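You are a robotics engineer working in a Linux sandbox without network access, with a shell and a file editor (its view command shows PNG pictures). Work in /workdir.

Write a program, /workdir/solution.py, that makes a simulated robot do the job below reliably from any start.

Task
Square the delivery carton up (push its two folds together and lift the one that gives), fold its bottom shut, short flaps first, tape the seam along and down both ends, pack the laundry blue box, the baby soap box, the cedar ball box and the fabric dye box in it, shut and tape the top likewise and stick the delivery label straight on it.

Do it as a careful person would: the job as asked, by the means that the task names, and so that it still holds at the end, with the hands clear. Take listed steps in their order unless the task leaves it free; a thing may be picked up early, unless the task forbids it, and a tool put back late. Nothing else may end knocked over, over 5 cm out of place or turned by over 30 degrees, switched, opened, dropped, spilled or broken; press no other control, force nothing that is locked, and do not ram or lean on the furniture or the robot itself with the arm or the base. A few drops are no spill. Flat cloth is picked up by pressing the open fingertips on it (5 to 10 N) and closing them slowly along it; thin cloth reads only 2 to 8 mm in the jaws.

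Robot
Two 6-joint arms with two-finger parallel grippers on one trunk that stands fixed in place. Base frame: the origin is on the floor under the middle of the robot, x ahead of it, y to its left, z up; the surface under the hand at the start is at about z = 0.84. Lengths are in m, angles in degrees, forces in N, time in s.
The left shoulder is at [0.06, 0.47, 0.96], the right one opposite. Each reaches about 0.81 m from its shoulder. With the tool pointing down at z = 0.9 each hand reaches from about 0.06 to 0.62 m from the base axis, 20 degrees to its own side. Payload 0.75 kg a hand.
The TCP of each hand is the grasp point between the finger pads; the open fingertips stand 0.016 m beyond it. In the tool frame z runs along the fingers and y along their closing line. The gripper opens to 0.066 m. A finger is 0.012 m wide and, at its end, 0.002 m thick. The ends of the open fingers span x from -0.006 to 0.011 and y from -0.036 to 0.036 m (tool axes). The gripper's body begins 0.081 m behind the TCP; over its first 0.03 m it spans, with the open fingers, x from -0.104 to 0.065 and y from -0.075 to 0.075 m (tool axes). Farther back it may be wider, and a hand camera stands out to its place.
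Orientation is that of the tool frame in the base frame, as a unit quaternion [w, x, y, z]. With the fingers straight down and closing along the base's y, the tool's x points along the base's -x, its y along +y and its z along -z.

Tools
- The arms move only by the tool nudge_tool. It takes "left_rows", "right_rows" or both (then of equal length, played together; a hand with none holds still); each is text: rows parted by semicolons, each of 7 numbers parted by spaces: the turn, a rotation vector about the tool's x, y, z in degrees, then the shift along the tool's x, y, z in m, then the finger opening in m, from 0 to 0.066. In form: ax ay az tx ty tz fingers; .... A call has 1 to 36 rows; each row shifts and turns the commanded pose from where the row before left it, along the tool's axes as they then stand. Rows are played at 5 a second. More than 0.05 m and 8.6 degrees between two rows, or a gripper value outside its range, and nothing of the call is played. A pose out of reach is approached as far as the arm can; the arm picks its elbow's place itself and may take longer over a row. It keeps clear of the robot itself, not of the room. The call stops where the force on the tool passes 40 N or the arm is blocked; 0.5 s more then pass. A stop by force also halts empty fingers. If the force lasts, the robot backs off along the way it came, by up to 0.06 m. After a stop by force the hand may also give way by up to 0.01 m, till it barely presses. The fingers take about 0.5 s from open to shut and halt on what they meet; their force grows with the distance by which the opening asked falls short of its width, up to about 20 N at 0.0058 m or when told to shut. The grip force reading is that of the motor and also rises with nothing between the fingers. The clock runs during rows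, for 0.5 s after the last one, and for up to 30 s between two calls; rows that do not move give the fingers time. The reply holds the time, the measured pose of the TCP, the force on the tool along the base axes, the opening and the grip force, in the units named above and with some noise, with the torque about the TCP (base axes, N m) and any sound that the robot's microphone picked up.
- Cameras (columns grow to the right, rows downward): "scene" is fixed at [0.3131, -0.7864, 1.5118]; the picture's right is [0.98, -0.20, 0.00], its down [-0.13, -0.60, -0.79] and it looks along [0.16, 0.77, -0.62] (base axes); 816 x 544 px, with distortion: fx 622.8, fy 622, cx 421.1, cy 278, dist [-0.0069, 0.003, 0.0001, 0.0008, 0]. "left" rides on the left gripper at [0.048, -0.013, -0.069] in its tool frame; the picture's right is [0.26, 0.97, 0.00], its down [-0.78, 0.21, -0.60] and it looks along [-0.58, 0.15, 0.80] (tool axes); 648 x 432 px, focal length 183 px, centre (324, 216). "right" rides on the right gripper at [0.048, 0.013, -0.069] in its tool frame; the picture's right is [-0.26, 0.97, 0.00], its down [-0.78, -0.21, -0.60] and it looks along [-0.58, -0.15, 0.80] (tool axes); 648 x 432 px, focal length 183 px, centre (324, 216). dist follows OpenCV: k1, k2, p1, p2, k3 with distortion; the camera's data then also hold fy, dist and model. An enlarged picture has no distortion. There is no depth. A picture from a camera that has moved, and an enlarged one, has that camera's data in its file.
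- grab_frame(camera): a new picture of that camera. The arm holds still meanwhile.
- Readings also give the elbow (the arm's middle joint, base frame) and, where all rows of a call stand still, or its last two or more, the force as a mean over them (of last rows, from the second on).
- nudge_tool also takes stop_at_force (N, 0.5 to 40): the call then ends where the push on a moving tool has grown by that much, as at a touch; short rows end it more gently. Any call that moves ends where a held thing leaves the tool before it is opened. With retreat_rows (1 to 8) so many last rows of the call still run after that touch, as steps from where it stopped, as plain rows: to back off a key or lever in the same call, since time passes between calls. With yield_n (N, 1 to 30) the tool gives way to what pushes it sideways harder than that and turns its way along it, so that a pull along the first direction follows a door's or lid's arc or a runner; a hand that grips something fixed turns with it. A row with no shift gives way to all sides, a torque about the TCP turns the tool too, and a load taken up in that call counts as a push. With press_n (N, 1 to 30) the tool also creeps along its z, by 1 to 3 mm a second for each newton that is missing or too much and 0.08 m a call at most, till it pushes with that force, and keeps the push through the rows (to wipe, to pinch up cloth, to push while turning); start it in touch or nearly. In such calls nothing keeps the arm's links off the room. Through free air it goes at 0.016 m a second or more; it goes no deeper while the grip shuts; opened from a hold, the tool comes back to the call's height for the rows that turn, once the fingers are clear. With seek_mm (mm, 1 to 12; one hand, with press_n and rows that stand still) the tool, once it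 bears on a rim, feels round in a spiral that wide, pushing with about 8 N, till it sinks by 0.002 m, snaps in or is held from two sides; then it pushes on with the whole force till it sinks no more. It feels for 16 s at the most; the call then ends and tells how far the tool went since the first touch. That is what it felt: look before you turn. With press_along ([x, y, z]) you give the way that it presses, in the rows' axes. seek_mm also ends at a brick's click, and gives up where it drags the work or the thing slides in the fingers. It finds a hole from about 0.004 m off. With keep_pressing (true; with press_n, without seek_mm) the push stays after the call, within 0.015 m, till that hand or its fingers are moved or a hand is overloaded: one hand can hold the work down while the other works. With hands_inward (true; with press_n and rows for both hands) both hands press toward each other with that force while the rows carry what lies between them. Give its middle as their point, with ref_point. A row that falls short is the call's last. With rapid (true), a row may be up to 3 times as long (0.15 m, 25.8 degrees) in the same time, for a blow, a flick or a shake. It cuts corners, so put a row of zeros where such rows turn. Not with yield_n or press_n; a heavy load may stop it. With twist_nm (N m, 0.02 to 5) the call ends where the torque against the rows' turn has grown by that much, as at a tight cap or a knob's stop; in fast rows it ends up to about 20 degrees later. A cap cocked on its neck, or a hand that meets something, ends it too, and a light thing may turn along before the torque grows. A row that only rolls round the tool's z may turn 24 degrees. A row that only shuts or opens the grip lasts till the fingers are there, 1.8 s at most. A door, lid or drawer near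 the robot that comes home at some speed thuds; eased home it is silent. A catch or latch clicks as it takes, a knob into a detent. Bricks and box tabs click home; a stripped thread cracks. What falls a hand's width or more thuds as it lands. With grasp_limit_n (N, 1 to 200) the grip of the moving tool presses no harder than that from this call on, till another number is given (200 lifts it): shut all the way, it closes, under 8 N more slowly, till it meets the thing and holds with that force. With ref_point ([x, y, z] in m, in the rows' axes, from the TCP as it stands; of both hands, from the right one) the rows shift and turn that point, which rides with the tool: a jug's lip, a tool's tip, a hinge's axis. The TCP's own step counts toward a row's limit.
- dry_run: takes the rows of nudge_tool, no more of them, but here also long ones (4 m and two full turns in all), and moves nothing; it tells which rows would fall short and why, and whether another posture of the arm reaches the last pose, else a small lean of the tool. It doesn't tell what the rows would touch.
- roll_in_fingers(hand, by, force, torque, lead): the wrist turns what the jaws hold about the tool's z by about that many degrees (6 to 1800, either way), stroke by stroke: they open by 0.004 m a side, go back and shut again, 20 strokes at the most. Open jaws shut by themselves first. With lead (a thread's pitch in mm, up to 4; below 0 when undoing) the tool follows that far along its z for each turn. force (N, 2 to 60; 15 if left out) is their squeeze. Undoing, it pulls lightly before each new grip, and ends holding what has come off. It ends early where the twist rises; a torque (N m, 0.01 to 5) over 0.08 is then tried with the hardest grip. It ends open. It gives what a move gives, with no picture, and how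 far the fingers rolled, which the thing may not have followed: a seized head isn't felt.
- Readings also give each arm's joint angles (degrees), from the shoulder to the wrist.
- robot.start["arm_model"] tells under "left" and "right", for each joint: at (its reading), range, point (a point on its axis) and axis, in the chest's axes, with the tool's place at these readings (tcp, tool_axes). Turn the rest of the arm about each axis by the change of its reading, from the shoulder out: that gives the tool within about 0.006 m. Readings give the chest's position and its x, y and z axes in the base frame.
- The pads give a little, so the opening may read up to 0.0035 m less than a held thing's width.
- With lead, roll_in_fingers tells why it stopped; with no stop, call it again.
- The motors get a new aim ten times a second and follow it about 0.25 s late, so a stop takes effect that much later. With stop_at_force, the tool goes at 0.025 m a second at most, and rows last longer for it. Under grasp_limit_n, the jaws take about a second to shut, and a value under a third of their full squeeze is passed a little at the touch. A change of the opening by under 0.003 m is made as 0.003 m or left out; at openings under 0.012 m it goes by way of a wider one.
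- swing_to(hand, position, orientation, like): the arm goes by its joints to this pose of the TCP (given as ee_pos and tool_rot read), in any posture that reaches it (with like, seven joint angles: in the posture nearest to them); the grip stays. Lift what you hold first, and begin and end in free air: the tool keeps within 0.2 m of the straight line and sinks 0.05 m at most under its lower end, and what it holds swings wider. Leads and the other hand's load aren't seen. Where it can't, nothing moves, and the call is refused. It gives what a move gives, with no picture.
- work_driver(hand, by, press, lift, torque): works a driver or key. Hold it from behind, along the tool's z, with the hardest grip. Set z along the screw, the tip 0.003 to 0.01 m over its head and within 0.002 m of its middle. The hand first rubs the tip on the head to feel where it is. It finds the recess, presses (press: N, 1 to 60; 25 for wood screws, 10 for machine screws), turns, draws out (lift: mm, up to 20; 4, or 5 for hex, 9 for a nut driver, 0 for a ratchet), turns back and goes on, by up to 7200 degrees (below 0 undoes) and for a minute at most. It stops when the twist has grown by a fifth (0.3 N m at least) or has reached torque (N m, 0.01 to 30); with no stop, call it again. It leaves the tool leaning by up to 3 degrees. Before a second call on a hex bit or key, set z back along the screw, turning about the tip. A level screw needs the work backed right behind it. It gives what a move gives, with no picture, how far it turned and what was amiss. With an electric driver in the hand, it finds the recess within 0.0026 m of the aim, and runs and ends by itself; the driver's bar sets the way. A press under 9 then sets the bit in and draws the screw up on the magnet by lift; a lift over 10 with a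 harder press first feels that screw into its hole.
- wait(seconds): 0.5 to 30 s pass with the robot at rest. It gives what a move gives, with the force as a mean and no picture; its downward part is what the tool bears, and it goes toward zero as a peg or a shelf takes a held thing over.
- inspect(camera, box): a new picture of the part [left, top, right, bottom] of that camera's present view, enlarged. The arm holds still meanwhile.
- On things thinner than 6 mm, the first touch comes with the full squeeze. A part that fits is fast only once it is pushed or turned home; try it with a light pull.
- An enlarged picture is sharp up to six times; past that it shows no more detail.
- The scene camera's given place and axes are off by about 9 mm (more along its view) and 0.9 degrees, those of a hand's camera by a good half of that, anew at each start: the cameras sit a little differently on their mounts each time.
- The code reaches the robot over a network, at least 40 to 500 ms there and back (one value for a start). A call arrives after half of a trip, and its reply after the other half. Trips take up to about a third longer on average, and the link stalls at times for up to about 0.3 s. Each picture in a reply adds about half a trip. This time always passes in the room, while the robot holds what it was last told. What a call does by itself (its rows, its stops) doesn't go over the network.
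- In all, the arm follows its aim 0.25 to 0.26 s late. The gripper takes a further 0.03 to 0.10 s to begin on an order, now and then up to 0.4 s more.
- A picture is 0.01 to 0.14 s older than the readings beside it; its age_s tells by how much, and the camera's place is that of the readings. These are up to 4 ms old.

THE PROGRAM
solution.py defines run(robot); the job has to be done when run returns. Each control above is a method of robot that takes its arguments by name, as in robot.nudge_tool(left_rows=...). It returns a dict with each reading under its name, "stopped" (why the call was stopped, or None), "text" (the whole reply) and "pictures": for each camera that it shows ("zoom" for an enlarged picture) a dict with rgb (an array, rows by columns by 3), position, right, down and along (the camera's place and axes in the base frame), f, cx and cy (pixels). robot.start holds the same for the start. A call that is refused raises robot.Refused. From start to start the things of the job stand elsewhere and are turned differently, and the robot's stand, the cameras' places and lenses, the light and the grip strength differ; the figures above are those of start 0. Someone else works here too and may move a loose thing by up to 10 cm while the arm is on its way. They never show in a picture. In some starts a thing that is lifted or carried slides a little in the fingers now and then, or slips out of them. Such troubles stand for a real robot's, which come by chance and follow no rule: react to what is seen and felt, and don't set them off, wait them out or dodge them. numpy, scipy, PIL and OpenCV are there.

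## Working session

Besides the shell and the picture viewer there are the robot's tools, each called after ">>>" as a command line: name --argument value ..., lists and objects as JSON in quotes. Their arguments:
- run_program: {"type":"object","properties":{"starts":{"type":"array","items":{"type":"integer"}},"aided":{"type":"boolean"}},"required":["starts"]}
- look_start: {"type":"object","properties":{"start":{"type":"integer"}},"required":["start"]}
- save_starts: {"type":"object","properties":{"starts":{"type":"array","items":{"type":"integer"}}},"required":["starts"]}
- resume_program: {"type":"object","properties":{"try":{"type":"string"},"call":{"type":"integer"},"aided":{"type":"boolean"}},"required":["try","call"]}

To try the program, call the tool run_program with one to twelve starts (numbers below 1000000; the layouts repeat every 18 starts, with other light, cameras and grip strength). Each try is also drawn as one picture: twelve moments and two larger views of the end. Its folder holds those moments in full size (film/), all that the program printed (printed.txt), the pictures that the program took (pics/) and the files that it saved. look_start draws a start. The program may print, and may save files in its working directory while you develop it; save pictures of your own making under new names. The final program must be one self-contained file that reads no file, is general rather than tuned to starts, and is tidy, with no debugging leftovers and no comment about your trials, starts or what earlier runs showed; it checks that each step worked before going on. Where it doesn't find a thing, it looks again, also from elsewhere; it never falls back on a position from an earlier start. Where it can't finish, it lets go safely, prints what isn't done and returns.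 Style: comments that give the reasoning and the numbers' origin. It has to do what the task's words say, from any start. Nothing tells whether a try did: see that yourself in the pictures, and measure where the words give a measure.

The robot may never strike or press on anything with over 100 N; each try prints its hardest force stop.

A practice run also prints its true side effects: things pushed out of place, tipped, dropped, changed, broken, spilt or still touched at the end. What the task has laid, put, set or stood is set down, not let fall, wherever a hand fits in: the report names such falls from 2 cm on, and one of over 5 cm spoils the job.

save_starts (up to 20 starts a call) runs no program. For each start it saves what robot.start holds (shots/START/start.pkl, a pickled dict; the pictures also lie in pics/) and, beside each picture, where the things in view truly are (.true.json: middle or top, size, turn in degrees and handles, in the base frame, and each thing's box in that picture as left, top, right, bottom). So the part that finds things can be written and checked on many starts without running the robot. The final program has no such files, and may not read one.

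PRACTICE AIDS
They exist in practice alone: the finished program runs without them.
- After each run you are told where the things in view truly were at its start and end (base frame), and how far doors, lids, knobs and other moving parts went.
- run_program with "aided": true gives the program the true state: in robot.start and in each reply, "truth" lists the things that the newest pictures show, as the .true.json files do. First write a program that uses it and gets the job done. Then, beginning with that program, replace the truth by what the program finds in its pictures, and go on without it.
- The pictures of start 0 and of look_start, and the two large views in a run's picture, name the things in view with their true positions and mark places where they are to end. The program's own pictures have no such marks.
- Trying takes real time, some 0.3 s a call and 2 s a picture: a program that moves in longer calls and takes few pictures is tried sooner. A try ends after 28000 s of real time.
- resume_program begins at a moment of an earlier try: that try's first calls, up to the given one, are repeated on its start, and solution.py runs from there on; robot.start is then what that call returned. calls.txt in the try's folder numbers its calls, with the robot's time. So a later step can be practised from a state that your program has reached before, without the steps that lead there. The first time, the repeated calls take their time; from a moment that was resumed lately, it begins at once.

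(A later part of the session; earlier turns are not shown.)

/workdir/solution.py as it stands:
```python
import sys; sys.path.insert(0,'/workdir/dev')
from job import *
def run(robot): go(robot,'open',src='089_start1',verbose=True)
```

```bash
cd /workdir; cat src/l_square.py src/m_close.py src/z_job.py dev/job.py
```

```text
from h_look import *
# ---------------------------------------------------------------- squaring the carton

OVERBEND = 130  # the corners spring back by 55 degrees, and less than this lets the tube fall flat again


def sweep(start, end):
    return np.linspace(start, end, 2 + int(abs(end - start) / 6))


class Squaring:
    def open_tube(self):
        """The left fingertips push against the left fold's flap and hold the lower wall by the 4 mm that its own flap
        stands out. The right ones push the right fold toward them and lift it."""
        rig, left, right = self.rig, self.left, self.right
        place = place_of(self.carton)

        def lip(x, z):
            """The left tool with its foremost corner x beyond the lower flap's edge."""
            return tip(place((x - HINGE[0] - FLAP + 0.006 * sind(slant), along, z)), place.R @ aim(slant, 48, 90))

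        def fold(angle, radius, dip=None):
            """The right tool with its rear finger at the fold: alone, it fits between that and the tape gun's board."""
            R = place.R @ aim(90, dip or np.interp(angle, (0, 12, 45, 90), (80, 66, 62, 40)), 90)
            return tip(place((across, -LONG / 2 - radius * cosd(angle), 0.003 + radius * sind(angle))) + R[:, 1] * OPEN / 2, R)

        gap, across = max((distances(place([(x, -LONG / 2 - WIDE, 0.005)]), self.boards[0].blocks()).min(), x)
                          for x in (-0.035, 0.03))
        across = across if gap < 0.02 else -0.035
        print('gap', gap, across)
        for slant, along in ((-15, 0.012), (-25, 0.012), (-35, 0.015), (-45, 0.02), (-55, 0.03), (-62, 0.042)):
            if left.stretch(lip(0.01, 0)) < REACH:
                break
        beside = fold(0, WIDE + np.clip(gap - 0.008, 0.003, 0.007))
        self.travel(right, beside + 0.05 * Z, OPEN)
        self.travel(left, lip(-0.01, 0.05), 0)
        rig.move({left: lip(-0.01, 0.012), right: beside + 0.016 * Z}, speed=0.06)
        rig.settle(left, right)
        # The lip is only 3.5 mm high, so the left fingers feel for the table first.
        rig.move({left: left.pressing(lip(-0.01, 0), -3 * Z), right: beside}, speed=0.03)
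        table = left.pose.ahead(TIP).p[2] - TABLE
        self.note(f'felt {table:.4f} {slant}')
        rig.move({left: lip(-0.01, table + 0.006)}, speed=0.03)
        rig.settle(left, within=0.0008)
        rig.move({left: lip(0.008, table + 0.006)}, speed=0.03)
        self.note('in')
        rig.move({left: left.pressing(lip(0.008, table + CARD), -9 * Z)}, speed=0.03)
        rig.move({right: fold(0, WIDE - 0.009)}, speed=0.03)
        self.note('pushed')
        for a, b in ((0, 30), (30, 90), (90, OVERBEND)):
            rig.move({right: [fold(angle, WIDE - 0.009) for angle in sweep(a, b)]}, speed=0.07)
            self.note(f'lift {b}')
        rig.move({right: [fold(angle, WIDE - 0.009, 40) for angle in sweep(OVERBEND, 60)]}, speed=0.07)
        rig.move({right: right.goal.ahead(-0.06), left: [lip(0.007, 0.012), lip(-0.04, 0.03)]}, speed=0.08)
        self.carton = lying(place, 75)
        self.note('open')

    def stand_tube(self, goal):
        """The right jaws reach into the tube and take its upper wall behind the flap's crease. They push it square,
        and stand it on its top flaps at `goal`, with the wall that they hold toward the robot."""
        rig, right = self.rig, self.right
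        place, shear = place_of(self.carton), self.carton.shear
        grip = tip(vec(0, WIDE / 2 + CARD / 2, 0.009 - HINGE[0]), EYE)

        def at(angle):
            carton = lying(place, angle)
            return carton.pose * (grip + vec(-cosd(angle), sind(angle) - 1, 0) * WIDE / 2)

        self.travel(right, at(shear).ahead(-0.11), 0.04, like=vec(85, 15, 125, -95, 87, -127))
        rig.move({right: at(shear).ahead(-0.05)})
        rig.settle(right)
        rig.move({right: [at(shear), 0.0]}, speed=0.08, hold=2)
        if not 0.001 < right.opening < 0.006 and self.real:
            raise Trouble('the wall is not between the jaws')
        rig.move({right: [at(angle) - 0.003 * Z for angle in [*sweep(shear, 115), *sweep(115, 92)]]}, speed=0.07)
        self.note('square')
        right.load = (0.12, -grip.p)
        end = Pose(goal.p, goal.R @ np.diag([-1.0, 1, -1])) * grip
        rig.move({right: at(90) + vec(-0.02, -0.03, 0.065)})
        last = right.posture(end + 0.035 * Z, right.q_goal)
        if last is None:
            raise Trouble('the carton cannot be turned upright')
        way = [right.forward(q) for q in np.linspace(right.q_goal, last, 14)]
        rig.move({right: [pose + Z * max(0, TABLE + 0.03 - Carton(pose * grip.inv(), 90).blocks()[..., 2].min())
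                          for pose in way]}, speed=0.15)
        self.note('turned')
        rig.move({right: [end + 0.015 * Z, end - 0.001 * Z]}, speed=0.05)
        right.load = None
        rig.move({right: 0.03}, hold=2)
        rig.move({right: end.ahead(-0.1)})
        self.carton = Carton(goal, 90)
from l_square import *
# ---------------------------------------------------------------- shutting an end


WRIST_LIMIT = 117  # the level right hand turns no farther left than this, beside the carton


def crease_force(bend):
    """A long crease takes about 7.5 N at 58 mm, once it is bent by 20 degrees; a short one two thirds of that."""
    return 7.5 * min(max(bend / 20, 0), 1)


class Closing:
    """Folds the flaps of the end that faces up."""

    def fold_short_flaps(self):
        # Both flaps are pushed at once, so the forces cancel; two fingertips on each keep the open tube square.
        carton, rig = self.carton, self.rig
        taped = carton.flaps[BOTTOM, NEAR] > 45
        grip = {self.left: OPEN, self.right: 0.012 if taped else OPEN}

        def at(arm, angle):
            wall = LEFT if arm is self.left else RIGHT
            R = (aim(carton.seam - 180, np.interp(angle, (0, 90), (28, 37))) if arm is self.left
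                 else aim(min(carton.seam, WRIST_LIMIT if taped else 180), np.interp(angle, (0, 90), (12, 42))))
            pose = carton.touch(wall, angle, 0, np.interp(angle, (30, 100), (0.058, 0.05)), R, grip[arm])
            return pose, -carton.flap(wall, angle).R[:, 2] * crease_force(angle) * 0.66

        for arm in (self.right, self.left):
            self.travel(arm, at(arm, -25)[0] + 0.02 * Z, grip[arm])
        rig.move({arm: [arm.pressing(*at(arm, angle)) for angle in sweep(-25, 104)] for arm in rig.arms}, speed=0.08)
        self.note('short')
        self.dwell()
        rig.move({arm: [at(arm, angle)[0] for angle in sweep(100, 35)] for arm in rig.arms}, speed=0.1)
        rig.move({arm: arm.goal.ahead(-0.03) + 0.03 * Z for arm in rig.arms})
        carton.flaps[TOP, [LEFT, RIGHT]] = 66
        self.see_carton()

    def dwell(self):
        """Card that is held bent for ten seconds keeps six tenths of the bend."""
        self.rig.take(self.robot.wait(seconds=10))

    def crease_short_flap(self, wall):
        """Bend a short flap far into the empty carton, so that it stays shut by itself.

        The right fingers go down astride the wall and close: the forces stay within the hand."""
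        carton, rig, right = self.carton, self.rig, self.right
        side = 1 if wall == LEFT else -1
        down = tip(carton.pose((side * (END - 0.006), -0.012, HINGE[1] - 0.023)), aim(carton.seam - 90, 80))
        self.travel(right, tip(down.ahead(TIP).p + 0.08 * Z, aim(carton.seam - 90, 72)), OPEN)
        rig.settle(right)
        rig.move({right: [down, 0.017]}, speed=0.06, hold=1)
        self.note('astride')
        self.dwell()
        rig.move({right: [OPEN, tip(down.ahead(TIP).p + 0.08 * Z, aim(carton.seam - 90, 72))]}, speed=0.08)
        carton.flaps[TOP, wall] = 89

    def long_flap(self, arm, angle, along, begin=None):
        """Where a hand is when it has pushed its long flap to that angle; with `begin`, leaning into the push."""
        carton = self.carton
        if arm is self.left:
            # The fingers are turned toward the flap by more than they taper, so that their tip is what touches.
            wall, R = FAR, aim(carton.seam - 204, np.interp(angle, (20, 90), (18, 31)))
            pose = carton.touch(FAR, angle, -along, np.interp(angle, (50, 90), (0.06, 0.064)), R, 0)
        else:
            wall, R = NEAR, aim(carton.seam - 90, np.interp(angle, (-50, 0, 90), (22, 40, 55)))
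            pose = carton.touch(NEAR, angle, along, np.interp(angle, (30, 90), (0.06, 0.05)), R, OPEN)
        if begin is None:
            return pose
        return arm.pressing(pose, -carton.flap(wall, angle).R[:, 2] * crease_force(angle - begin))

    def long_flap_place(self, begin):
        """How far left of the middle the long flaps are pushed: as little as the left arm's reach allows."""
        return next((along for along in (0.03, 0.045, 0.06, 0.072) if self.left.stretch(
            self.long_flap(self.left, min(begin - 15, 0), along)) < REACH), 0.085)

    def fold_long_flaps(self):
        carton, rig, left, right = self.carton, self.rig, self.left, self.right
        along = self.long_flap_place(0)
        for arm, grip in ((right, OPEN), (left, 0)):
            self.travel(arm, self.long_flap(arm, -18, along) + 0.02 * Z, grip)
        rig.move({arm: self.long_flap(arm, -18, along) for arm in rig.arms})
        rig.settle(*rig.arms)
        for a, b in ((-18, 15), (15, 45), (45, 92)):
            rig.move({arm: [self.long_flap(arm, angle, along, 0) for angle in sweep(a, b)] for arm in rig.arms}, speed=0.06)
            self.note(f'long {b}')
        self.release_long_flaps({left: along, right: along})

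    def release_long_flaps(self, along):
        carton, rig = self.carton, self.rig
        self.dwell()
        rig.move({arm: [self.long_flap(arm, angle, along[arm]) for angle in sweep(85, 30)] for arm in rig.arms}, speed=0.1)
        rig.move({arm: arm.goal.ahead(-0.04) + 0.02 * Z for arm in rig.arms})
        carton.flaps[TOP] = 54, 90, 54, 90
        self.see_carton()

    def fold_long_flaps_over_goods(self):
        """Over the goods the short flaps cannot be bent far enough to stay shut, and standing up they would jam the
        long ones. So the right jaws spread between their edges and hold them, and the carton, while the left hand
        folds the far flap over them. Then the left hand holds that one down while the right folds the near one."""
        carton, rig, left, right = self.carton, self.rig, self.left, self.right
        far, short, near = carton.flaps[TOP, FAR], carton.flaps[TOP, [LEFT, RIGHT]].mean(), carton.flaps[TOP, NEAR]
        along = self.long_flap_place(far)

        def wedge(angle, depth):
            return tip(carton.pose((0, 0.028, HINGE[1] + FLAP * cosd(angle) - depth)), aim(carton.seam - 90, 85))

        self.travel(right, wedge(short, -0.03), 0.03)
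        rig.settle(right)
        rig.move({right: [wedge(short, 0.016), OPEN]}, speed=0.06, hold=1)
        self.note('in')
        rig.move({right: right.pressing(wedge(93, 0.016), -7 * Z)}, speed=0.04)
        self.note('wedge')
        carton.flaps[TOP, [LEFT, RIGHT]] = 90
        self.travel(left, self.long_flap(left, far - 16, along) + 0.01 * Z, 0)
        rig.settle(left)
        for a, b in ((far - 16, -20), (-20, 10), (10, 45), (45, 90)):
            rig.move({left: [self.long_flap(left, angle, along, far) for angle in sweep(a, b)]}, speed=0.06)
            self.note(f'far {b}')
        rig.move({left: left.pressing(self.long_flap(left, 90, along), -21 * Z)}, speed=0.04)
        carton.flaps[TOP, FAR] = 90
        rig.move({right: [0.03, wedge(90, -0.09)]}, speed=0.08)
        self.note('out')
        self.travel(right, self.long_flap(right, near - 16, along - 0.03), OPEN, like=vec(60, 0, 120, -40, 40, 50))
        rig.settle(right)
        for a, b in ((near - 16, -20), (-20, 10), (10, 45), (45, 92)):
            rig.move({right: [self.long_flap(right, angle, along - 0.03, near) for angle in sweep(a, b)]}, speed=0.06)
            self.note(f'near {b}')
        self.release_long_flaps({left: along, right: along - 0.03})
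from q_label import *
# ---------------------------------------------------------------- the job


class Job(Looking, Squaring, Closing, Taping, Turning, Packing, Labelling):
    def __init__(self, robot):
        self.robot, self.rig = robot, Rig(robot)
        self.left, self.right = self.rig.arms
        self.held = {'left': (), 'right': ()}
        self.carton = None
        self.gun = Thing('tape gun', ['red', 'tape'], (0.306, 0.125, 0.058), GUN_BLOCKS, GUN_SHAPE)
        self.boxes = [Thing(name, [colour], size) for name, colour, size in GOODS]
        self.label, self.feeder = Thing('label', ['white'], LABEL), Thing('label feeder', ['dark'], FEEDER)
        self.boards = [Thing(name, ['grey'], (0.34, wide, BOARD), span((-0.17, 0.17), (-wide / 2, wide / 2), (-BOARD, 0))[None],
                             block((0, 0, 0), (0.34, wide, 0.0004))[None])
                       for name, wide in (('tape gun board', 0.16), ('goods board', 0.22))]
        # Till the table has been surveyed, the hands keep 0.1 m above it, and clear of its far side.
        self.room = np.array([PLATFORM, span((0.2, 1.1), (-0.9, 0.9), (0.7, TABLE + 0.1)), span((0.68, 1.1), (-0.9, 0.9), (0.7, 1.3))])

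    def work_place(self, upright):
        """Where both hands reach the standing carton best, between the two boards (from a search over the moves)."""
        right, left = self.boards[0].blocks()[..., 1].max(), self.boards[1].blocks()[..., 1].min()
        if upright:
            x = self.table_edge + 0.065
            return Pose((x, min(max(-0.12 - 0.5 * (x - 0.335), right + 0.2), left - 0.145), TABLE + LID), rot_z(134))
        x = max(0.375, self.table_edge + 0.06)
        return Pose((x, min(max(-0.155, right + 0.155), left - 0.15), TABLE + HINGE[0] + FLAP), rot_z(121 if x < 0.42 else 118))

    def step_open(self):
        self.open_tube()
        self.see_carton()

    def step_stand(self):
        self.stand_tube(self.work_place(False))
        self.see_carton()

    def step_short(self):
        self.fold_short_flaps()

    def step_crease(self):
        for wall in (RIGHT, LEFT):
            self.crease_short_flap(wall)
        self.see_carton()

    def step_long(self):
        self.fold_long_flaps()

    def step_gun(self):
        self.take_gun()

    def step_tape(self):
        self.tape_seam()

    def step_lay(self):
        self.lay_gun(self.overhanging(self.boards[0].pose.p[1] - 0.16))
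        self.see_carton()

    def step_turn(self):
        self.turn_over(self.work_place(True))
        self.see_carton()

    def step_spread(self):
        self.spread_long_flaps()
        self.see_carton()

    def step_pack(self):
        for box, (end, side) in zip(self.boxes, ((1, -1), (-1, -1), (1, 1), (-1, 1))):
            self.pick_box(box)
            self.hand_over(box)
            self.stow(box, end, side)
            self.search(box, [self.shot('right')], box.pose, 0.02, (-15, 0, 15))
            box.pose = None
        self.see_carton()

    def step_top(self):
        self.fold_long_flaps_over_goods()

    def step_home(self):
        self.lay_gun(self.overhanging(self.gun_home.p[1]))
        self.slide_gun(self.gun_home)
        self.see_carton()

    def step_label(self):
        self.take_label()
        self.stick_label()
        self.see_carton()
"""dev: the real Job, with every look compared with the truth and logged"""
from rec import *
mm=lambda v,n=0:(np.asarray(v)*1000).round(n).astype(float if n else int)
def fake(T): return type('r',(),{'reply':{'truth':list(T.values())}})()
STEPS='survey open stand short crease long gun tape lay turn spread pack short2 top gun2 tape2 home label'.split()
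class Dev(Job):
    real=True; cheat=True; verbose=False
    def __init__(s,robot):
        Job.__init__(s,robot); s.T={}
    def T_(s,views=()):
        T={}
        for v in views: T.update(v.truth)
        T.update(truth(s.rig)); return T
    def shot(s,c):
        v=Job.shot(s,c); s.T.update(v.truth); return v
    def step_survey(s): s.survey()
    def find_flat_carton(s):
        V=Job.find_flat_carton(s)
        if s.T:
            t=tmodel(fake(s.T)); G=place_of(s.carton)*place_of(t).inv(); p=place_of(t).p; R=rot_z(heading(G.R[:,0]))
            s.rig.gauge=G=Pose(G(p)*(1,1,0)+p*Z-R@p,R)
            for v in V: v.truth={k:h._gauged(t,G) for k,t in v.truth.items()}
            print('gauge',mm(G(p)-p),round(heading(R[:,0]),1),[a.error.round(1).tolist() for a in s.rig.arms])
        s.log('cal',V); return V
    def log(s,tag,views,*more):
        os.makedirs('looks',exist_ok=True); dump((s,views,*more),'looks/%03d_%s.pkl'%(s.robot._n,tag.replace(' ','_')),s.rig)
    def true_pose(s,thing,views=()):
        T=s.T_(views); t=T.get({'tape gun':'red tape gun'}.get(thing.name,thing.name))
        if not t: return None,None
        if thing is s.gun and thing.holder:
            P=s.right.pose.inv(); c=P(t['centre']); u=unit(c-P(t['handles'][0])-.0165*Y); w=unit(np.cross(u,Y)); return s.right.pose*Pose(c,np.column_stack([u,np.cross(w,u),w])),t
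        yaw=t['yaw']+(90 if thing.name[-4:] in('abel','eder','oard') else 0)
        return Pose(vec(*t['centre'])+Z*BOARD/2*thing.name.endswith('board'),rot_z(yaw)),t
    def seen(s,thing,views,pose,agreement):
        P,t=s.true_pose(thing,views); o=[pose.p]
        if P and thing is s.gun and thing.holder:
            I=s.right.pose.inv(); piv=lambda p:'%.1f'%math.degrees(math.asin((I*p).R[2,0])); s.true_in_hand=I*P
            o=['roller err',mm(I(pose(ROLLER))-I(P(ROLLER))),'piv',piv(pose),'true',piv(P),mm((I*P).p)]
        elif P: o=['err',mm(pose.p-P.p,1),'yaw %.1f'%wrap(heading(pose.R[:,0])-heading(P.R[:,0]),180)]+(['tilt',t['tilt']] if t['tilt'] else [])
        print(f'[{s.robot._n}] see',thing.name.split()[-1 if thing.name[-1]!='x' else 0],'held'*bool(thing.holder),'%.2f'%agreement,*o)
        s.log(thing.name+'_held'*bool(thing.holder),views,thing,pose,P)
    def see_held(s,thing,*cams):
        s.true_in_hand=None; ok=Job.see_held(s,thing,*cams)
        if s.cheat and thing is s.gun and s.true_in_hand: thing.in_hand=s.true_in_hand
        return ok
    def true_carton(s,views=()):
        T=s.T_(views)
        if not T: return None
        t=s.rig.tc=tmodel(fake(T),getattr(s.rig,'tc',None)); return t if t is None or t.lies else canon(t,s.carton.seam)
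    def seen_carton(s,views,c,agreement):
        t=s.true_carton(views); d=lambda a:str(np.round(a).astype(int)).replace('  ',' ')
        print(f'[{s.robot._n}] see carton %.2f'%agreement,mm(c.pose.p),'s %.0f sh %.0f'%(c.seam,c.shear),d(c.flaps[1]),*(['err',mm(c.pose.p-t.pose.p,1),'%.1f %.1f'%(wrap(c.seam-t.seam),c.shear-t.shear),d(c.flaps[1]-t.flaps[1])] if t else []))
        s.log('carton',views,s.carton,c,t)
    def note(s,tag):
        t=s.true_carton() if s.verbose else None
        if t: print('  ',tag,f'n={s.robot._n}','dC',mm(t.pose.p-s.carton.pose.p),'ds %.0f sh %.0f'%(wrap(t.seam-s.carton.seam),t.shear),t.flaps[1].round().astype(int),*['%s%s op%.0f'%(a.name[0],mm(a.pose.p-a.goal.p),a.opening*1000) for a in s.rig.arms],*heard(s.rig))
    def look(s,tag):
        if not s.verbose or not s.T: return
        c=s.true_carton(); R=s.right; P,_=s.true_pose(s.gun); P=P or R.pose*s.gun.in_hand; Ci=s.carton.pose.inv()
        print('  ',*mm((tag[0],tag[1]-LID)),'dC',mm((Ci*c.pose).p),'ro',mm(c.pose.inv()(P(ROLLER))-LID*Z),'miss',mm(Ci.R@tag[3]),'st',mm(Ci.R@s.steer),'piv%.0f'%math.degrees(math.asin((R.pose.inv()*P).R[2,0])),*[x[7:] for x in heard(s.rig)])
    def tl(s,tag):
        t=truth(s.rig).get('label'); Ci=s.carton.pose.inv()
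        if s.verbose: print('  ',tag,t and (mm(Ci(t['centre'])-LID*Z),'yaw %.0f'%wrap(t['yaw']-90-s.carton.seam,180),t['tilt']),'tips',*[mm(Ci(a.pose.ahead(TIP).p)-LID*Z) for a in s.rig.arms],*heard(s.rig))
def go(robot,first='survey',last='label',src=None,**kw):
    """src: run folder whose state before step `first` is taken up"""
    import traceback
    if src: j=undump(f'/workdir/runs/{src}/before_{first}.pkl',robot); j.rig.take(robot.start)
    else: j=Dev(robot)
    vars(j).update(kw); t=time.time()
    for name in STEPS[STEPS.index(first):STEPS.index(last)+1]:
        dump(j,f'before_{name}.pkl',j.rig); print(f'== {name} call {robot._n} t={time.time()-t:.0f}')
        try: getattr(j,'step_'+name.rstrip('2'))()
        except Trouble as e: print('TROUBLE',e,'call',robot._n); traceback.print_exc(limit=-4); return j
    if name!='label': dump(j,f'before_{STEPS[STEPS.index(name)+1]}.pkl',j.rig)
    print('== end call',robot._n); return j
```

>>> resume_program --try "089_start1" --call 58 --aided true

```text
start 1: the program ran to its end; ended at 198 s after 68 calls; force stops 0; side effects: none; picture: runs/090_start1/film.png
truly, at the start (base frame, m): laundry blue box middle [0.427, 0.199, 0.869], turned -90.0 degrees; delivery carton inside top [0.4, -0.115, 0.918], turned -90.0 degrees; baby soap box middle [0.427, 0.089, 0.868], turned -90.0 degrees; cedar ball box middle [0.342, 0.2, 0.87], turned -90.0 degrees; fabric dye box middle [0.342, 0.09, 0.867], turned -90.0 degrees; delivery label middle [0.552, 0.143, 0.926], turned -90.0 degrees; delivery carton left bottom flap middle [0.36, -0.08, 0.848], turned to 0.0 degrees (shut 90.0, open 0.0); delivery carton front bottom flap middle [0.356, -0.115, 0.842], turned to 0.0 degrees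 (shut 90.0, open 0.0); delivery carton left wall middle [0.445, -0.08, 0.848], turned to 2.0 degrees (shut 90.0, open 0.0); delivery carton back bottom flap middle [0.356, -0.265, 0.851], turned to 0.0 degrees (shut 90.0, open 0.0); goods board middle [0.472, 0.144, 0.845], turned -90.0 degrees; delivery carton right bottom flap middle [0.36, -0.3, 0.844], turned to -0.0 degrees (shut 90.0, open 0.0); delivery carton back wall middle [0.445, -0.265, 0.851], turned to 178.0 degrees (shut 90.0, open 0.0); delivery carton left top flap middle [0.53, -0.08, 0.848], turned to 0.0 degrees (shut 90.0, open 0.0); delivery carton front top flap middle [0.534, -0.115, 0.842], turned to 0.0 degrees (shut 90.0, open 0.0); label feeder middle [0.578, 0.143, 0.888], turned -90.0 degrees
truly, at the end (base frame, m): delivery carton middle [0.387, -0.065, 0.966], turned -179.0 degrees; laundry blue box middle [0.427, 0.199, 0.869], turned -90.0 degrees; delivery carton inside top [0.389, -0.142, 1.011], turned -179.0 degrees; baby soap box middle [0.427, 0.089, 0.868], turned -90.0 degrees; cedar ball box middle [0.342, 0.2, 0.87], turned -90.0 degrees; fabric dye box middle [0.342, 0.09, 0.867], turned -90.0 degrees; delivery label middle [0.552, 0.143, 0.926], turned -90.0 degrees; delivery carton front bottom flap middle [0.387, -0.064, 1.055], turned to -1.4 degrees (shut 90.0, open 0.0); delivery carton right bottom flap middle [0.237, -0.133, 1.051], turned to 0.2 degrees (shut 90.0, open 0.0); delivery carton back bottom flap middle [0.311, -0.199, 1.055], turned to -1.0 degrees (shut 90.0, open 0.0); delivery carton left bottom flap middle [0.46, -0.129, 1.051], turned to 1.4 degrees (shut 90.0, open 0.0); delivery carton right wall middle [0.237, -0.133, 0.966], turned to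 57.9 degrees (shut 90.0, open 0.0); delivery carton back wall middle [0.311, -0.198, 0.966], turned to 122.1 degrees (shut 90.0, open 0.0); delivery carton left wall middle [0.46, -0.13, 0.966], turned to 57.9 degrees (shut 90.0, open 0.0); delivery carton front top flap middle [0.387, -0.065, 0.878], turned to -0.0 degrees (shut 90.0, open 0.0); delivery carton right top flap middle [0.237, -0.133, 0.882], turned to -0.0 degrees (shut 90.0, open 0.0)
truly, parts that move: delivery carton left bottom flap turns from 90 (shut) to 0 (open) degrees: 0 at the start, 0 to 1.4 on the way, 1.4 at the end; delivery carton front bottom flap turns from 90 (shut) to 0 (open) degrees: 0 at the start, -1.5 to 1.1 on the way, -1.4 at the end; delivery carton left wall turns from 90 (shut) to 0 (open) degrees: 2 at the start, 2 to 89.5 on the way, 57.9 at the end; delivery carton back bottom flap turns from 90 (shut) to 0 (open) degrees: 0 at the start, -2.5 to 0.5 on the way, -1 at the end; delivery carton right bottom flap turns from 90 (shut) to 0 (open) degrees: -0 at the start, -0 to 2.4 on the way, 0.2 at the end; delivery carton back wall turns from 90 (shut) to 0 (open) degrees: 178 at the start, 50 to 178 on the way, 122.1 at the end; delivery carton left top flap turns from 90 (shut) to 0 (open) degrees: 0 at the start, 0 to 0 on the way, 0 at the end; delivery carton front top flap turns from 90 (shut) to 0 (open) degrees: 0 at the start, -2.2 to 0.5 on the way, -0 at the end
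== open call 1 t=0
gap 0.014634388586286143 0.03
   felt -0.0011 -25 n=10 dC [0 0 0] ds 0 sh 2 [0 0 0 0] l[ 0 -1  4] op0 r[ 1 -2 -1] op65
   in n=14 dC [3 0 0] ds -1 sh 2 [0 0 0 0] l[-1  0 -1] op0 r[ 1 -2 -1] op65
   pushed n=16 dC [3 0 0] ds -1 sh 2 [0 0 0 0] l[ 2 -4 16] op0 r[  3 -12  -1] op66
   lift 30 n=17 dC [ 3 10 35] ds -1 sh 28 [0 0 0 0] l[ 2 -4 17] op0 r[ 2 -9 -3] op66
   lift 90 n=18 dC [ 7 75 73] ds -1 sh 90 [0 0 0 0] l[ 2 -4 16] op0 r[ 2 -4 -2] op66
   lift 130 n=19 dC [  9 124  55] ds -1 sh 130 [0 0 0 0] l[ 2 -4 16] op0 r[ 3 -4  1] op66
   open n=21 dC [ 5 -5 -2] ds -1 sh 69 [0 0 0 0] l[1 0 0] op0 r[-2 -1  1] op66
[28] see carton 0.97 [ 458 -144  914] s 88 sh 69 [0 0 0 0] err [ 0.1 -0.  -0.4] -0.1 -0.1 [0 0 0 0]
== stand call 28 t=24
   square n=36 dC [ 8 44  4] ds -0 sh 79 [0 0 0 0] l[-1  1  2] op66 r[0 0 1] op3
   turned n=38 dC [-79 -22  81] ds 33 sh 102 [0 1 0 0] l[-1  2  3] op66 r[-1  0  1] op3
[47] see carton 0.88 [ 381 -165  966] s 121 sh 103 [1 1 0 2] err [-0.6  0.1  0.1] -0.0 0.1 [0 0 0 2]
== short call 47 t=46
   short n=53 dC [-28 -16   0] ds 56 sh 143 [-2  1 -1  2] l[-3 -3 20] op66 r[ 0 -2  0] op66
[61] see carton 0.37 [362 -99 967] s 161 sh 104 [16 66 -5 65] err [ 5.7 35.8  0.4] -19.7 -17.8 [18 65 -4 65]
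[65] see carton 0.29 [ 365 -101  967] s 161 sh 106 [ 11 65 -12 65] err [ 8.1 33.7  0.4] -19.4 -15.7 [ 12 64 -11 65]
[69] see carton 0.29 [ 363 -101  967] s 161 sh 105 [ 8 70 -4 66] err [ 6.6 33.8  0.3] -19.7 -16.8 [10 68 -3 65]
TROUBLE the carton was not found as it should be call 69
Traceback (most recent call last):
  File "/workdir/dev/job.py", line 72, in go
    try: getattr(j,'step_'+name.rstrip('2'))()
         ~~~~~~~~~~~~~~~~~~~~~~~~~~~~~~~~~~~^^
  File "/workdir/src/z_job.py", line 38, in step_short
    self.fold_short_flaps()
    ~~~~~~~~~~~~~~~~~~~~~^^
  File "/workdir/src/m_close.py", line 37, in fold_short_flaps
    self.see_carton()
    ~~~~~~~~~~~~~~~^^
  File "/workdir/src/h_look.py", line 204, in see_carton
    raise Trouble('the carton was not found as it should be')
a_geom.Trouble: the carton was not found as it should be
```

```bash
cd /workdir; ls runs/056*/ runs/037*/; cat runs/056*/solution.py 2>/dev/null | head -120; cat runs/056*/printed.txt | head -40; cat runs/037*/printed.txt | head -40
```

```text
runs/037_start0/:
calls.txt
film
film.png
pics
printed.txt
solution.py

runs/056_start0/:
calls.txt
film
film.png
pics
printed.txt
solution.py
import sys; sys.path.insert(0,'/workdir/dev')
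from h import *
def run(robot):
    g=load(robot,'bent'); L,R=g.arms; real=bool(robot.start)
    c=tmodel(g); hold=R.pose.inv()*c.pose; C0=c.pose
    R.load=(.1,hold.p)
    g.move({R:(C0+vec(-.02,.03,.06))*hold.inv()})
    D=rot_z(-60)@np.diag([1.,-1,-1])
    q1=R.posture(Pose((.38,-.18,1.0),D)*hold.inv(),R.q)
    way=[R.forward(q) for q in np.linspace(R.q_goal,q1,14)]
    way=[p+Z*max(0,.87-Carton(p*hold,90).blocks()[...,2].min()) for p in way]
    g.move({R:way},speed=.15); pic(g)
    if real: hold=R.pose.inv()*tpose(g)
    C2=Pose((.38,-.18,.9665),D)
    g.move({R:[(C2+.02*Z)*hold.inv(),(C2-.001*Z)*hold.inv()]},speed=.06)
    R.load=None
    g.move({R:.03},hold=2)
    g.move({R:R.goal.ahead(-.10)}); pic(g)
    def see(tag):
        return cshow(g,tag) if real else canon(Carton(C2,90))
    c=see('stood'); save(g,'stood120'); s=heading(c.pose.R[:,0])
    def at(a,ang):
        RR=aim(s-180,np.interp(ang,[0,90],[36,48])) if a is L else aim(s,np.interp(ang,[0,90],[15,48]))
        return tip(flap_point(c,3 if a is L else 1,1,ang,np.interp(ang,[0,30,90],[.06,.06,.045])),RR)
    for a in (R,L): travel(g,a,at(a,-20)+.03*Z,room(c))
    g.move({a:(at(a,-20),.066) for a in g.arms}); print(L.q.round(),R.q.round())
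    def go(a0,a1,**k): g.move({a:[at(a,x) for x in np.linspace(a0,a1,2+abs(a1-a0)//6)] for a in g.arms},speed=.08,**k)
    go(-20,100); see('fold'); print(L.q.round(),R.q.round()); g.take(robot.wait(seconds=8)); go(100,20); pic(g); c=see('back')
    g.move({a:a.goal.ahead(-.05)+.05*Z for a in g.arms})
    travel(g,L,Pose((.25,.15,1.12),aim(-60,45)),room(c))
    for i,e in ((1,-1),(3,1)):
        P=tip(c.pose((e*(END-.004),-.01,HINGE[1]-.022)),aim(s-90,83))
        travel(g,R,P+.10*Z,room(c)); g.settle(R)
        g.move({R:[P,.026]},speed=.06,hold=1); g.take(robot.wait(seconds=15)); see('astride'); print(R.q.round(),R.opening)
        g.move({R:[.066,P+.11*Z]},speed=.08); pic(g); c=see('up')
    save(g,'shorts120')
    def at(a,ang):
        r=np.interp(ang,[0,30,90],[.06,.06,.045]); dz=-Z*np.interp(ang,[30,90],[0,.012 if a is L else .006])
        if a is L: return tip(flap_point(c,0,1,ang,r,-.05),aim(s-188,38))+dz
        return tip(flap_point(c,2,1,ang,r,.025),aim(s-90,np.interp(ang,[0,90],[40,55])))+dz
    g.move({L:0.0})
    for a in (R,L): travel(g,a,at(a,-28)+.03*Z,room(c))
    g.move({a:at(a,-28) for a in g.arms}); print(L.q.round(),R.q.round()); a0=-28
    for a1 in (10,25,45,90):
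        go(a0,a1); a0=a1; see(f'long {a1}'); print('    ',[((a.pose.p-a.goal.p)*1000).round() for a in g.arms])
    pic(g); g.take(robot.wait(seconds=10)); go(90,20); pic(g); see('released'); save(g,'longs120')
stood n=8 C=[ 0.382 -0.181  0.966] s=119.7 tilt=0 sh=91 up=[ 0 -0  1 -0.] dn=[ 0  1 -1 -0.]
saved stood120 056_start0 call 8
[-66.  12.  86.  10.  28. -12.] [  -1.   29.   73.   66.  115. -113.]
fold n=14 C=[ 0.38  -0.183  0.966] s=121.2 tilt=0 sh=92 up=[  0 109   1  97.] dn=[ 0  1 -1 -0.]
[-65.  33.  58.   5.  46.  -7.] [  14.   17.   84.   40.   91. -109.]
back n=17 C=[ 0.381 -0.183  0.966] s=121.1 tilt=0 sh=92 up=[ 0 66  1 60.] dn=[ 0  1 -1 -0.]
astride n=22 C=[ 0.383 -0.189  0.971] s=121.4 tilt=3 sh=92 up=[  0 138   1  59.] dn=[ 0  1 -1 -0.]
[27. 10. 88.  0. 75. -3.] 0.0263
up n=24 C=[ 0.383 -0.189  0.966] s=121.2 tilt=0 sh=92 up=[ 0 83  1 59.] dn=[ 0  1 -1 -0.]
astride n=27 C=[ 0.38  -0.182  0.972] s=120.9 tilt=3 sh=92 up=[  0  83   1 133.] dn=[ 1  1 -0 -0.]
[56. 17. 77. -4. 79. 26.] 0.026
up n=29 C=[ 0.381 -0.183  0.966] s=121.4 tilt=0 sh=92 up=[ 0 83  1 85.] dn=[ 1  1 -0 -0.]
saved shorts120 056_start0 call 29
[-51.  34.  51. -19.  46.  24.] [ 67. -32. 129. -40.  47.  56.]
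long 10 n=36 C=[ 0.402 -0.181  0.966] s=131.6 tilt=0 sh=92 up=[11 83  9 82.] dn=[ 1  1  0 -0.]
     [array([8., 5., 5.]), array([-0., -0., -1.])]
long 25 n=37 C=[ 0.404 -0.18   0.966] s=131.0 tilt=0 sh=90 up=[18 83 20 82.] dn=[ 2  1  0 -0.]
     [array([16.,  9.,  8.]), array([-2., -0.,  0.])]
long 45 n=38 C=[ 0.41  -0.174  0.966] s=130.7 tilt=0 sh=90 up=[23 83 24 83.] dn=[ 8  1 -4 -0.]
     [array([31., 20., 23.]), array([-7.,  1., 10.])]
long 90 n=39 C=[ 0.4   -0.182  0.966] s=130.6 tilt=0 sh=90 up=[90 90 90 90.] dn=[-1  1  6 -0.]
     [array([ 0., -1., 21.]), array([-0.,  6., 11.])]
released n=43 C=[ 0.404 -0.18   0.966] s=130.5 tilt=0 sh=90 up=[53 88 53 88.] dn=[ 2  1  2 -0.]
saved longs120 056_start0 call 43
first ['88.8', '88.8', '88.8']
bent 132.3 for 0 ['88.9', '88.9', '88.9']
bent 131.9 for 20 ['89.0', '89.0', '89.0']
bent 131.3 for 0 ['89.1', '89.1', '89.0']
bent 69.8 for 0 ['89.0', '89.0', '89.0']
bent 48.6 for 0 ['87.4', '87.4', '87.4']
bent 106.6 for 0 ['86.9', '86.9', '86.9']
bent 118.2 for 0 ['88.8', '88.8', '88.8']
bent 130.9 for 0 ['89.1', '89.0', '89.0']
```

```bash
cd /workdir; cat dev/h.py dev/rec.py dev/show.py; ls dev; ls
```

```text
import sys,pickle,os,json,glob,time
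sys.path.insert(0,'/workdir/src')
for _m in sorted(glob.glob('/workdir/src/[a-z]_*.py')): exec('from %s import *'%os.path.basename(_m)[:-3])
np.set_printoptions(precision=3,suppress=True,linewidth=170)
def _gauged(t,G):
    t=dict(t)
    for k in('centre','top','pivot','handles'):
        if k in t: t[k]=G(t[k])
    if 'axis' in t: t['axis']=G.R@t['axis']
    if 'yaw' in t: t['yaw']=t['yaw']+heading(G.R[:,0])
    return t
def truth(rig): return {t['name'].replace('delivery ',''):_gauged(t,getattr(rig,'gauge',Pose())) for t in rig.reply.get('truth') or []}
def show(rig,tag,*arms):
    for a in arms or rig.arms:
        print(f'{tag} n={rig.robot._n} {a.name[0]} p={a.pose.p} err={((a.pose.p-a.goal.p)*1000).round(1)} F={a.force.round(0)} op={a.opening}'.replace('  ',' '))
def tcarton(rig,tag=''):
    T=truth(rig); o=[]
    for k,t in T.items():
        if k.startswith('carton') and 'now' in t: o.append(''.join(w[0] for w in k.split()[1:])+'=%.0f'%t['now'])
    c=T.get('carton'); i=T.get('carton inside')
    print(tag,'carton',c and (c['centre'],c['yaw'],c['tilt']),'in',i and (i['top'],i['yaw']),' '.join(sorted(o)))
def tthing(rig,name,tag=''):
    t=truth(rig).get(name); print(tag,name,t and [t.get(k) for k in('centre','yaw','tilt','handles','size')])
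def pic(rig,cam='scene'): return rig.take(rig.robot.grab_frame(camera=cam))['pictures'][cam]
def zoomat(rig,P,half=80,cam='scene',ref=None):
    ref=ref or rig.scene_pic; d=np.asarray(P)-ref['position']; z=d@ref['along']
    u,v=ref['cx']+ref['f']*(d@ref['right'])/z,ref['cy']+ref['f']*(d@ref['down'])/z; H,W=ref['rgb'].shape[:2]
    u=np.clip(u,half*1.5,W-half*1.5); v=np.clip(v,half,H-half)
    return rig.take(rig.robot.inspect(camera=cam,box=[int(u-half*1.5),int(v-half),int(u+half*1.5),int(v+half)]))['pictures']['zoom']
class _P(pickle.Pickler):
    def persistent_id(s,o): return 'robot' if type(o).__name__=='Robot' else None
def save(obj,name,rig=None):
    rig=rig or getattr(obj,'rig',obj)
    _P(open(f'/workdir/dev/state/{name}.pkl','wb')).dump(obj); print('saved',name,os.path.basename(os.getcwd()),'call',rig.robot._n)
def load(robot,name):
    u=type('U',(pickle.Unpickler,),{'persistent_load':lambda s,k:robot})(open(f'/workdir/dev/state/{name}.pkl','rb')); obj=u.load()
    if robot is not None: getattr(obj,'rig',obj).take(robot.start)
    return obj
def loadpic(path):
    d=json.load(open(path.replace('.png','.json'))); d={k:(np.array(v) if isinstance(v,list) else v) for k,v in d.items()}
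    d['rgb']=cv2.imread(path)[:,:,::-1].copy(); return d
def rig0(robot):
    rig=Rig(robot); rig.scene_pic=robot.start['pictures']['scene']
    rig.left.error=vec(1.61,-.87,.7,-5.06,.1,.64); rig.right.error=vec(.57,-.93,1.17,-.99,-1.71,-1.75); rig.take(robot.start)
    for a in rig.arms: rig.adopt(a)
    return rig
def tgun(rig,tag=''):
    t=truth(rig).get('red tape gun')
    if not t: print(tag,'gun unseen'); return
    a=rig.right; P=a.pose.inv(); print(tag,'gun',t['centre'],t['yaw'],t['tilt'],'in tool: c',(P(t['centre'])*1000).round(),'h',(P(t['handles'][0])*1000).round(),'op',a.opening)
def gun_in_tool(rig):
    t=truth(rig)['red tape gun']; P=rig.right.pose.inv(); c=P(t['centre']); h=P(t['handles'][0])
    u=unit(c-h-.0165*Y); w=unit(np.cross(u,Y)); return Pose(c,np.column_stack([u,np.cross(w,u),w]))
def gun_at(p,saz,lam):
    s=rot_z(saz)@X; u=-cosd(lam)*Z-sind(lam)*s; v=-cosd(lam)*s+sind(lam)*Z; R=np.column_stack([u,v,np.cross(u,v)])
    return Pose(np.asarray(p)-R@ROLLER,R)
def tpose(rig):
    """carton frame from truth: x toward left wall, y toward back wall, z toward top; origin = middle of the walls when square"""
    T=truth(rig); F=vec(*T['carton']['centre']); I=vec(*T['carton inside']['top'])
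    h=-unit(next(vec(*t['axis']) for k,t in T.items() if k.endswith('wall') and 'axis' in t))
    w=unit((I-F)-h*(h@(I-F))); return Pose(F+w*.0768,np.column_stack([np.cross(w,h),w,h]))
def tshow(rig,tag=''):
    T=truth(rig); o=[]
    for k,t in T.items():
        if k.startswith('carton') and 'now' in t: o.append(''.join(w[0] for w in k.split()[1:])+'=%.0f'%t['now'])
    try: C=tpose(rig); s=f'C={C.p} seam={heading(C.R[:,0]):.0f} h={C.R[:,2].round(2)}'
    except Exception as e: s='?'
    print(tag,f'n={rig.robot._n}',s,' '.join(sorted(o)))
def tmodel(rig,old=None):
    T=truth(rig); F=vec(*T['carton']['centre']); C=tpose(rig)
    g=lambda k,d: T.get('carton '+k,{}).get('now',d)
    s=g('left wall',g('right wall',180-g('back wall',180-(old.shear if old else 90))))
    fl=[[g(f'{w} {e} flap',old.flaps[j][i] if old else 0) for i,w in enumerate(('front','right','back','left'))] for j,e in enumerate(('bottom','top'))]
    return Carton(Pose(F+C.R@vec(-.075*cosd(s),.00175+.075*sind(s),0),C.R),s,fl)
ROOM0=np.array([span((.29,1.1),(-.9,.9),(.7,.84)),span((-.3,.2),(-.7,.7),(.7,.833)),span((.316,.656),(.029,.249),(.84,.851)),span((.33,.467),(.043,.23),(.84,.889)),
   span((.51,.652),(.082,.202),(.84,.926)),block((.75,-.2,.96),(.02,.5,.34),rot_y(35)),span((.31,.65),(-.575,-.415),(.84,.851))])
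GUN0=np.array([span((.31,.62),(-.54,-.40),(.85,.91))])
def room(c=None,gun=True): return np.concatenate([ROOM0]+([GUN0] if gun else [])+([c.blocks()] if c else []))
WN=('front','right','back','left')
def tmodel(rig,old=None):
    T=truth(rig); old=old or getattr(rig,'tc',None)
    g=lambda k,d: T.get('carton '+k,{}).get('now',d)
    s=g('left wall',g('right wall',180-g('back wall',180-(old.shear if old else 90))))
    fl=[[g(f'{w} {e} flap',old.flaps[j][i] if old else 0) for i,w in enumerate(WN)] for j,e in enumerate(('bottom','top'))]
    c=Carton(Pose(),s,fl); M=c.blocks().mean(1); A=[];B=[];U=[];V=[]; W=list(c.walls())
    for i,w in enumerate(WN):
        for j,n in enumerate((f'carton {w} wall' if i else 'carton',f'carton {w} bottom flap',f'carton {w} top flap')):
            if n in T:
                A.append(M[3*i+j]); B.append(T[n]['centre'])
                if 'axis' in T[n]: U.append(-Z if j==0 else W[i][1]*(-1 if j==1 else 1)); V.append(T[n]['axis'])
    if len(A)<2: return old
    A,B=np.array(A),np.array(B); H=(B-B.mean(0)).T@(A-A.mean(0))+np.array(V).T@np.array(U)*.002
    u,_,vt=np.linalg.svd(H); Rr=u@np.diag([1,1,np.linalg.det(u@vt)])@vt
    c.pose=Pose(B.mean(0)-Rr@A.mean(0),Rr); c.res=np.abs(c.pose(A)-B).max(); rig.tc=c; return c
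def tpose(rig): return tmodel(rig).pose
def tshow(rig,tag=''):
    c=tmodel(rig); C=c.pose
    print(tag,f'n={rig.robot._n} C={C.p} seam={heading(C.R[:,0]):.1f} h={C.R[:,2].round(2)} sh={c.shear:.0f} B={c.flaps[0].round()} T={c.flaps[1].round()}'.replace('. ',' '),'RES%.3f'%c.res if c.res>.003 else '')
def flap_point(c,i,end,ang,r,along=0):
    m,t,o,_=list(c.walls())[i]; up=Z if end else -Z
    return c.pose(m+t*along+up*HINGE[i%2]+(up*cosd(ang)-o*sind(ang))*r+(o*cosd(ang)+up*sind(ang))*CARD/2)
def best_aim(arm,stages,azs,dips,rolls,opening=0,top=4,smax=.585):
    """stages: list of (tip point, blocks for body, blocks for fingers)"""
    out=[]; F=finger_points(opening); F=F[F[:,2]<0]
    for az,dip,roll in itertools.product(azs,dips,rolls):
        Rr=aim(az,dip,roll); P=[tip(p,Rr) for p,_,_ in stages]
        if max(arm.stretch(p) for p in P)>smax: continue
        qs=arm.postures(P[0],8)
        qs=[q for q in qs if all((lambda r: r is not None and np.abs(r-q).max()<45 and abs(r[4])>12)(arm.posture(p,q)) for p in P)]
        if not qs: continue
        gap=min(min(distances(p(arm.body),b).min(),distances(p(F),f).min()+.004) for p,(_,b,f) in zip(P,stages))
        out.append((round(float(gap),4),int(az),int(dip),int(roll),qs[0].round()))
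    out.sort(key=lambda t:-t[0]); return out[:top]
def heard(rig): return [l for l in rig.reply.get('text','').split('\n') if l.startswith(('heard','stop','pressed'))]
def canon(c,s=120):
    """relabel so that z is up and x points to azimuth ~s"""
    P,sh,F=c.pose,c.shear,c.flaps.copy()
    if P.R[2,2]<0: P=P*Pose(R=np.diag([1.,-1,-1])); sh=180-sh; F=F[::-1][:,[2,1,0,3]]
    if P.R[:,0]@(rot_z(s)@X)<0: P=P*Pose(R=np.diag([-1.,-1,1])); F=F[:,[2,3,0,1]]
    return Carton(P,sh,F)
def cshow(rig,tag=''):
    c=canon(tmodel(rig)); C=c.pose
    print(tag,f'n={rig.robot._n} C={C.p} s={heading(C.R[:,0]):.1f} tilt={math.degrees(math.acos(min(1,C.R[2,2]))):.0f} sh={c.shear:.0f} up={c.flaps[1].round()} dn={c.flaps[0].round()}'.replace('. ',' '),*heard(rig)); return c
def shot_truth(s):
    T={}
    for f in glob.glob(f'/workdir/shots/{s}/pics/*.true.json'):
        d=json.load(open(f))
        for t in (d if isinstance(d,list) else d['things']): T[t['name'].replace('delivery ','')]=t
    return T
def draw(view,lines=(),blocks=None,scale=1,gain=1,crop=None,pad=25):
    """balanced picture with outlines (green found / red not) and optional wire blocks"""
    im=np.clip(view.rgb*gain,0,255).astype(np.uint8)[:,:,::-1]; o=np.zeros(2)
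    if crop is not None:
        p=view.pixels(np.reshape(crop,(-1,3))); lo=np.clip(p.min(0)-pad,0,view.size-20).astype(int); hi=np.clip(p.max(0)+pad,lo+20,view.size).astype(int); im=im[lo[1]:hi[1],lo[0]:hi[0]]; o=lo
        scale=min(scale/im.shape[1],scale*.75/im.shape[0])
    im=cv2.resize(im,None,fx=scale,fy=scale,interpolation=cv2.INTER_CUBIC); P=lambda p:tuple(int(v) for v in np.clip(((p-o+.5)*scale-.5)*16,-1e6,1e6))
    if blocks is not None:
        for B in blocks:
            p=view.pixels(B)
            if ((B-view.pose.p)@view.pose.R[:,2]).min()>.01:
                for a,b in EDGES: cv2.line(im,P(p[a]),P(p[b]),(255,255,0),1,cv2.LINE_AA,4)
    for L in lines:
        for a,e,f in zip(L.at,L.edge,L.found):
            cv2.circle(im,P(a),14,(0,255,0) if f and norm(e-a)<1.3 else (255,0,255) if f else (0,0,255),-1,cv2.LINE_AA,4)
    return im
def sheet(ims,cols,w=None,path='/tmp/m.png',tags=None):
    w=w or ims[0].shape[1]; h=max(int(i.shape[0]*min(1,w/i.shape[1])) for i in ims); out=np.zeros((h*-(-len(ims)//cols),w*cols,3),np.uint8)
    for k,i in enumerate(ims):
        if i.shape[1]>w: i=cv2.resize(i,(w,int(i.shape[0]*w/i.shape[1])),interpolation=cv2.INTER_AREA)
        y,x=k//cols*h,k%cols*w; out[y:y+i.shape[0],x:x+i.shape[1]]=i
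        cv2.putText(out,str(tags[k] if tags else k),(x+3,y+12),0,.42,(255,255,0),1,cv2.LINE_AA)
    cv2.imwrite(path,out)
"""dev: keeps the raw pictures with the views so that they can be pickled small"""
from h import *
import e_see,io
_init=View.__init__
def _i(s,picture,rig,camera): _init(s,picture,rig,camera); s.png=cv2.imencode('.png',picture['rgb'])[1]; s.truth=dict(truth(rig)); s.camera=camera
View.__init__=_i
def _get(s):
    d=dict(vars(s)); d['gain']=np.float32(s.rig.tints[s.camera]); del d['raw'],d['rgb']; return d
def _set(s,d):
    vars(s).update(d); s.raw=cv2.GaussianBlur(cv2.imdecode(s.png,1).astype(np.float32),(0,0),.7); s.rgb=(s.raw*(s.gain if s.gain.max()>.1 else 1)).astype(np.float32)
View.__getstate__=_get; View.__setstate__=_set
def dump(obj,path,rig):
    r=rig.reply; rig.reply={'truth':r.get('truth')}; _P(open(path,'wb')).dump(obj); rig.reply=r
def undump(path,robot=None): return type('U',(pickle.Unpickler,),{'persistent_load':lambda s,k:robot})(open(path,'rb')).load()
import h; _P=h._P
"""python3 show.py [-t] file-glob... : overlays of logged looks (-t: at the true pose)"""
from job import *
def overlay(path,true=False,w=400):
    j,V,thing,pose,P=undump(path)[:5]; pose=P if true and P else pose
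    B=pose.blocks() if isinstance(pose,Carton) else pose(thing.shape); thing=next((t for t in (j.carton,j.gun,j.label,j.feeder,*j.boards,*j.boxes) if t.name==thing.name))
    return [(draw(v,[Outline(v,B,j.things(thing,True),.005).match(thing.colours,4)],crop=B,scale=w),os.path.basename(path)[:14]+' '+v.camera) for v in V]
if __name__=='__main__':
    A=[a for a in sys.argv[1:] if a[0]!='-']; o=[x for a in A for f in sorted(glob.glob('/workdir/runs/'+a+'*')) for x in overlay(f,'-t' in sys.argv)]
    sheet([i for i,_ in o],4,400,tags=[t for _,t in o])
__pycache__
aid.py
cal1.py
cal2.py
cal3.py
cal4.py
cal5.py
cal6.py
cal7.py
dry.py
fast.py
h.py
job.py
kin.py
lib.py
mont.py
obs.pkl
rec.py
rect.py
search1.py
search2.py
search3.py
show.py
state
sysid.py
t1.py
two.py
vis.py
dev
pics
runs
shots
solution.py
src
start0
```

```bash
cd /workdir; cat runs/037*/solution.py; grep -l "'bent'" runs/*/solution.py; grep -h "saved bent" runs/*/printed.txt
```

```text
import sys; sys.path.insert(0,'/workdir/dev')
from h import *
def run(robot):
    g=load(robot,'bent'); L,R=g.arms
    G=R.goal+.004*Z
    def at(s,dz=-.003): return G+vec(0,-.15*cosd(s),.15*(sind(s)-1)+dz)
    def sh(): return '%.1f'%tmodel(g).shear
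    def test(tag):
        o=[]
        g.move({R:at(90,.02)},speed=.08); o.append(sh())
        for t in (2,10): g.take(robot.wait(seconds=t)); o.append(sh())
        print(tag,o); g.move({R:at(90)},speed=.06)
    def bend(s,t):
        g.move({R:[at(x) for x in np.linspace(90,s,8)]},speed=.08); m=sh()
        if t: g.take(robot.wait(seconds=t))
        g.move({R:[at(x) for x in np.linspace(s,90,8)]},speed=.08); test(f'bent {m} for {t}')
    test('first')
    for s,t in ((132,0),(132,20),(132,0),(70,0),(50,0),(110,0),(120,0),(132,0)): bend(s,t)
runs/030_start0/solution.py
runs/031_start0/solution.py
runs/032_start0/solution.py
runs/033_start0/solution.py
runs/037_start0/solution.py
runs/038_start0/solution.py
runs/039_start0/solution.py
runs/052_start0/solution.py
runs/053_start0/solution.py
runs/054_start0/solution.py
runs/056_start0/solution.py
saved bent 030_start0 call 21
```

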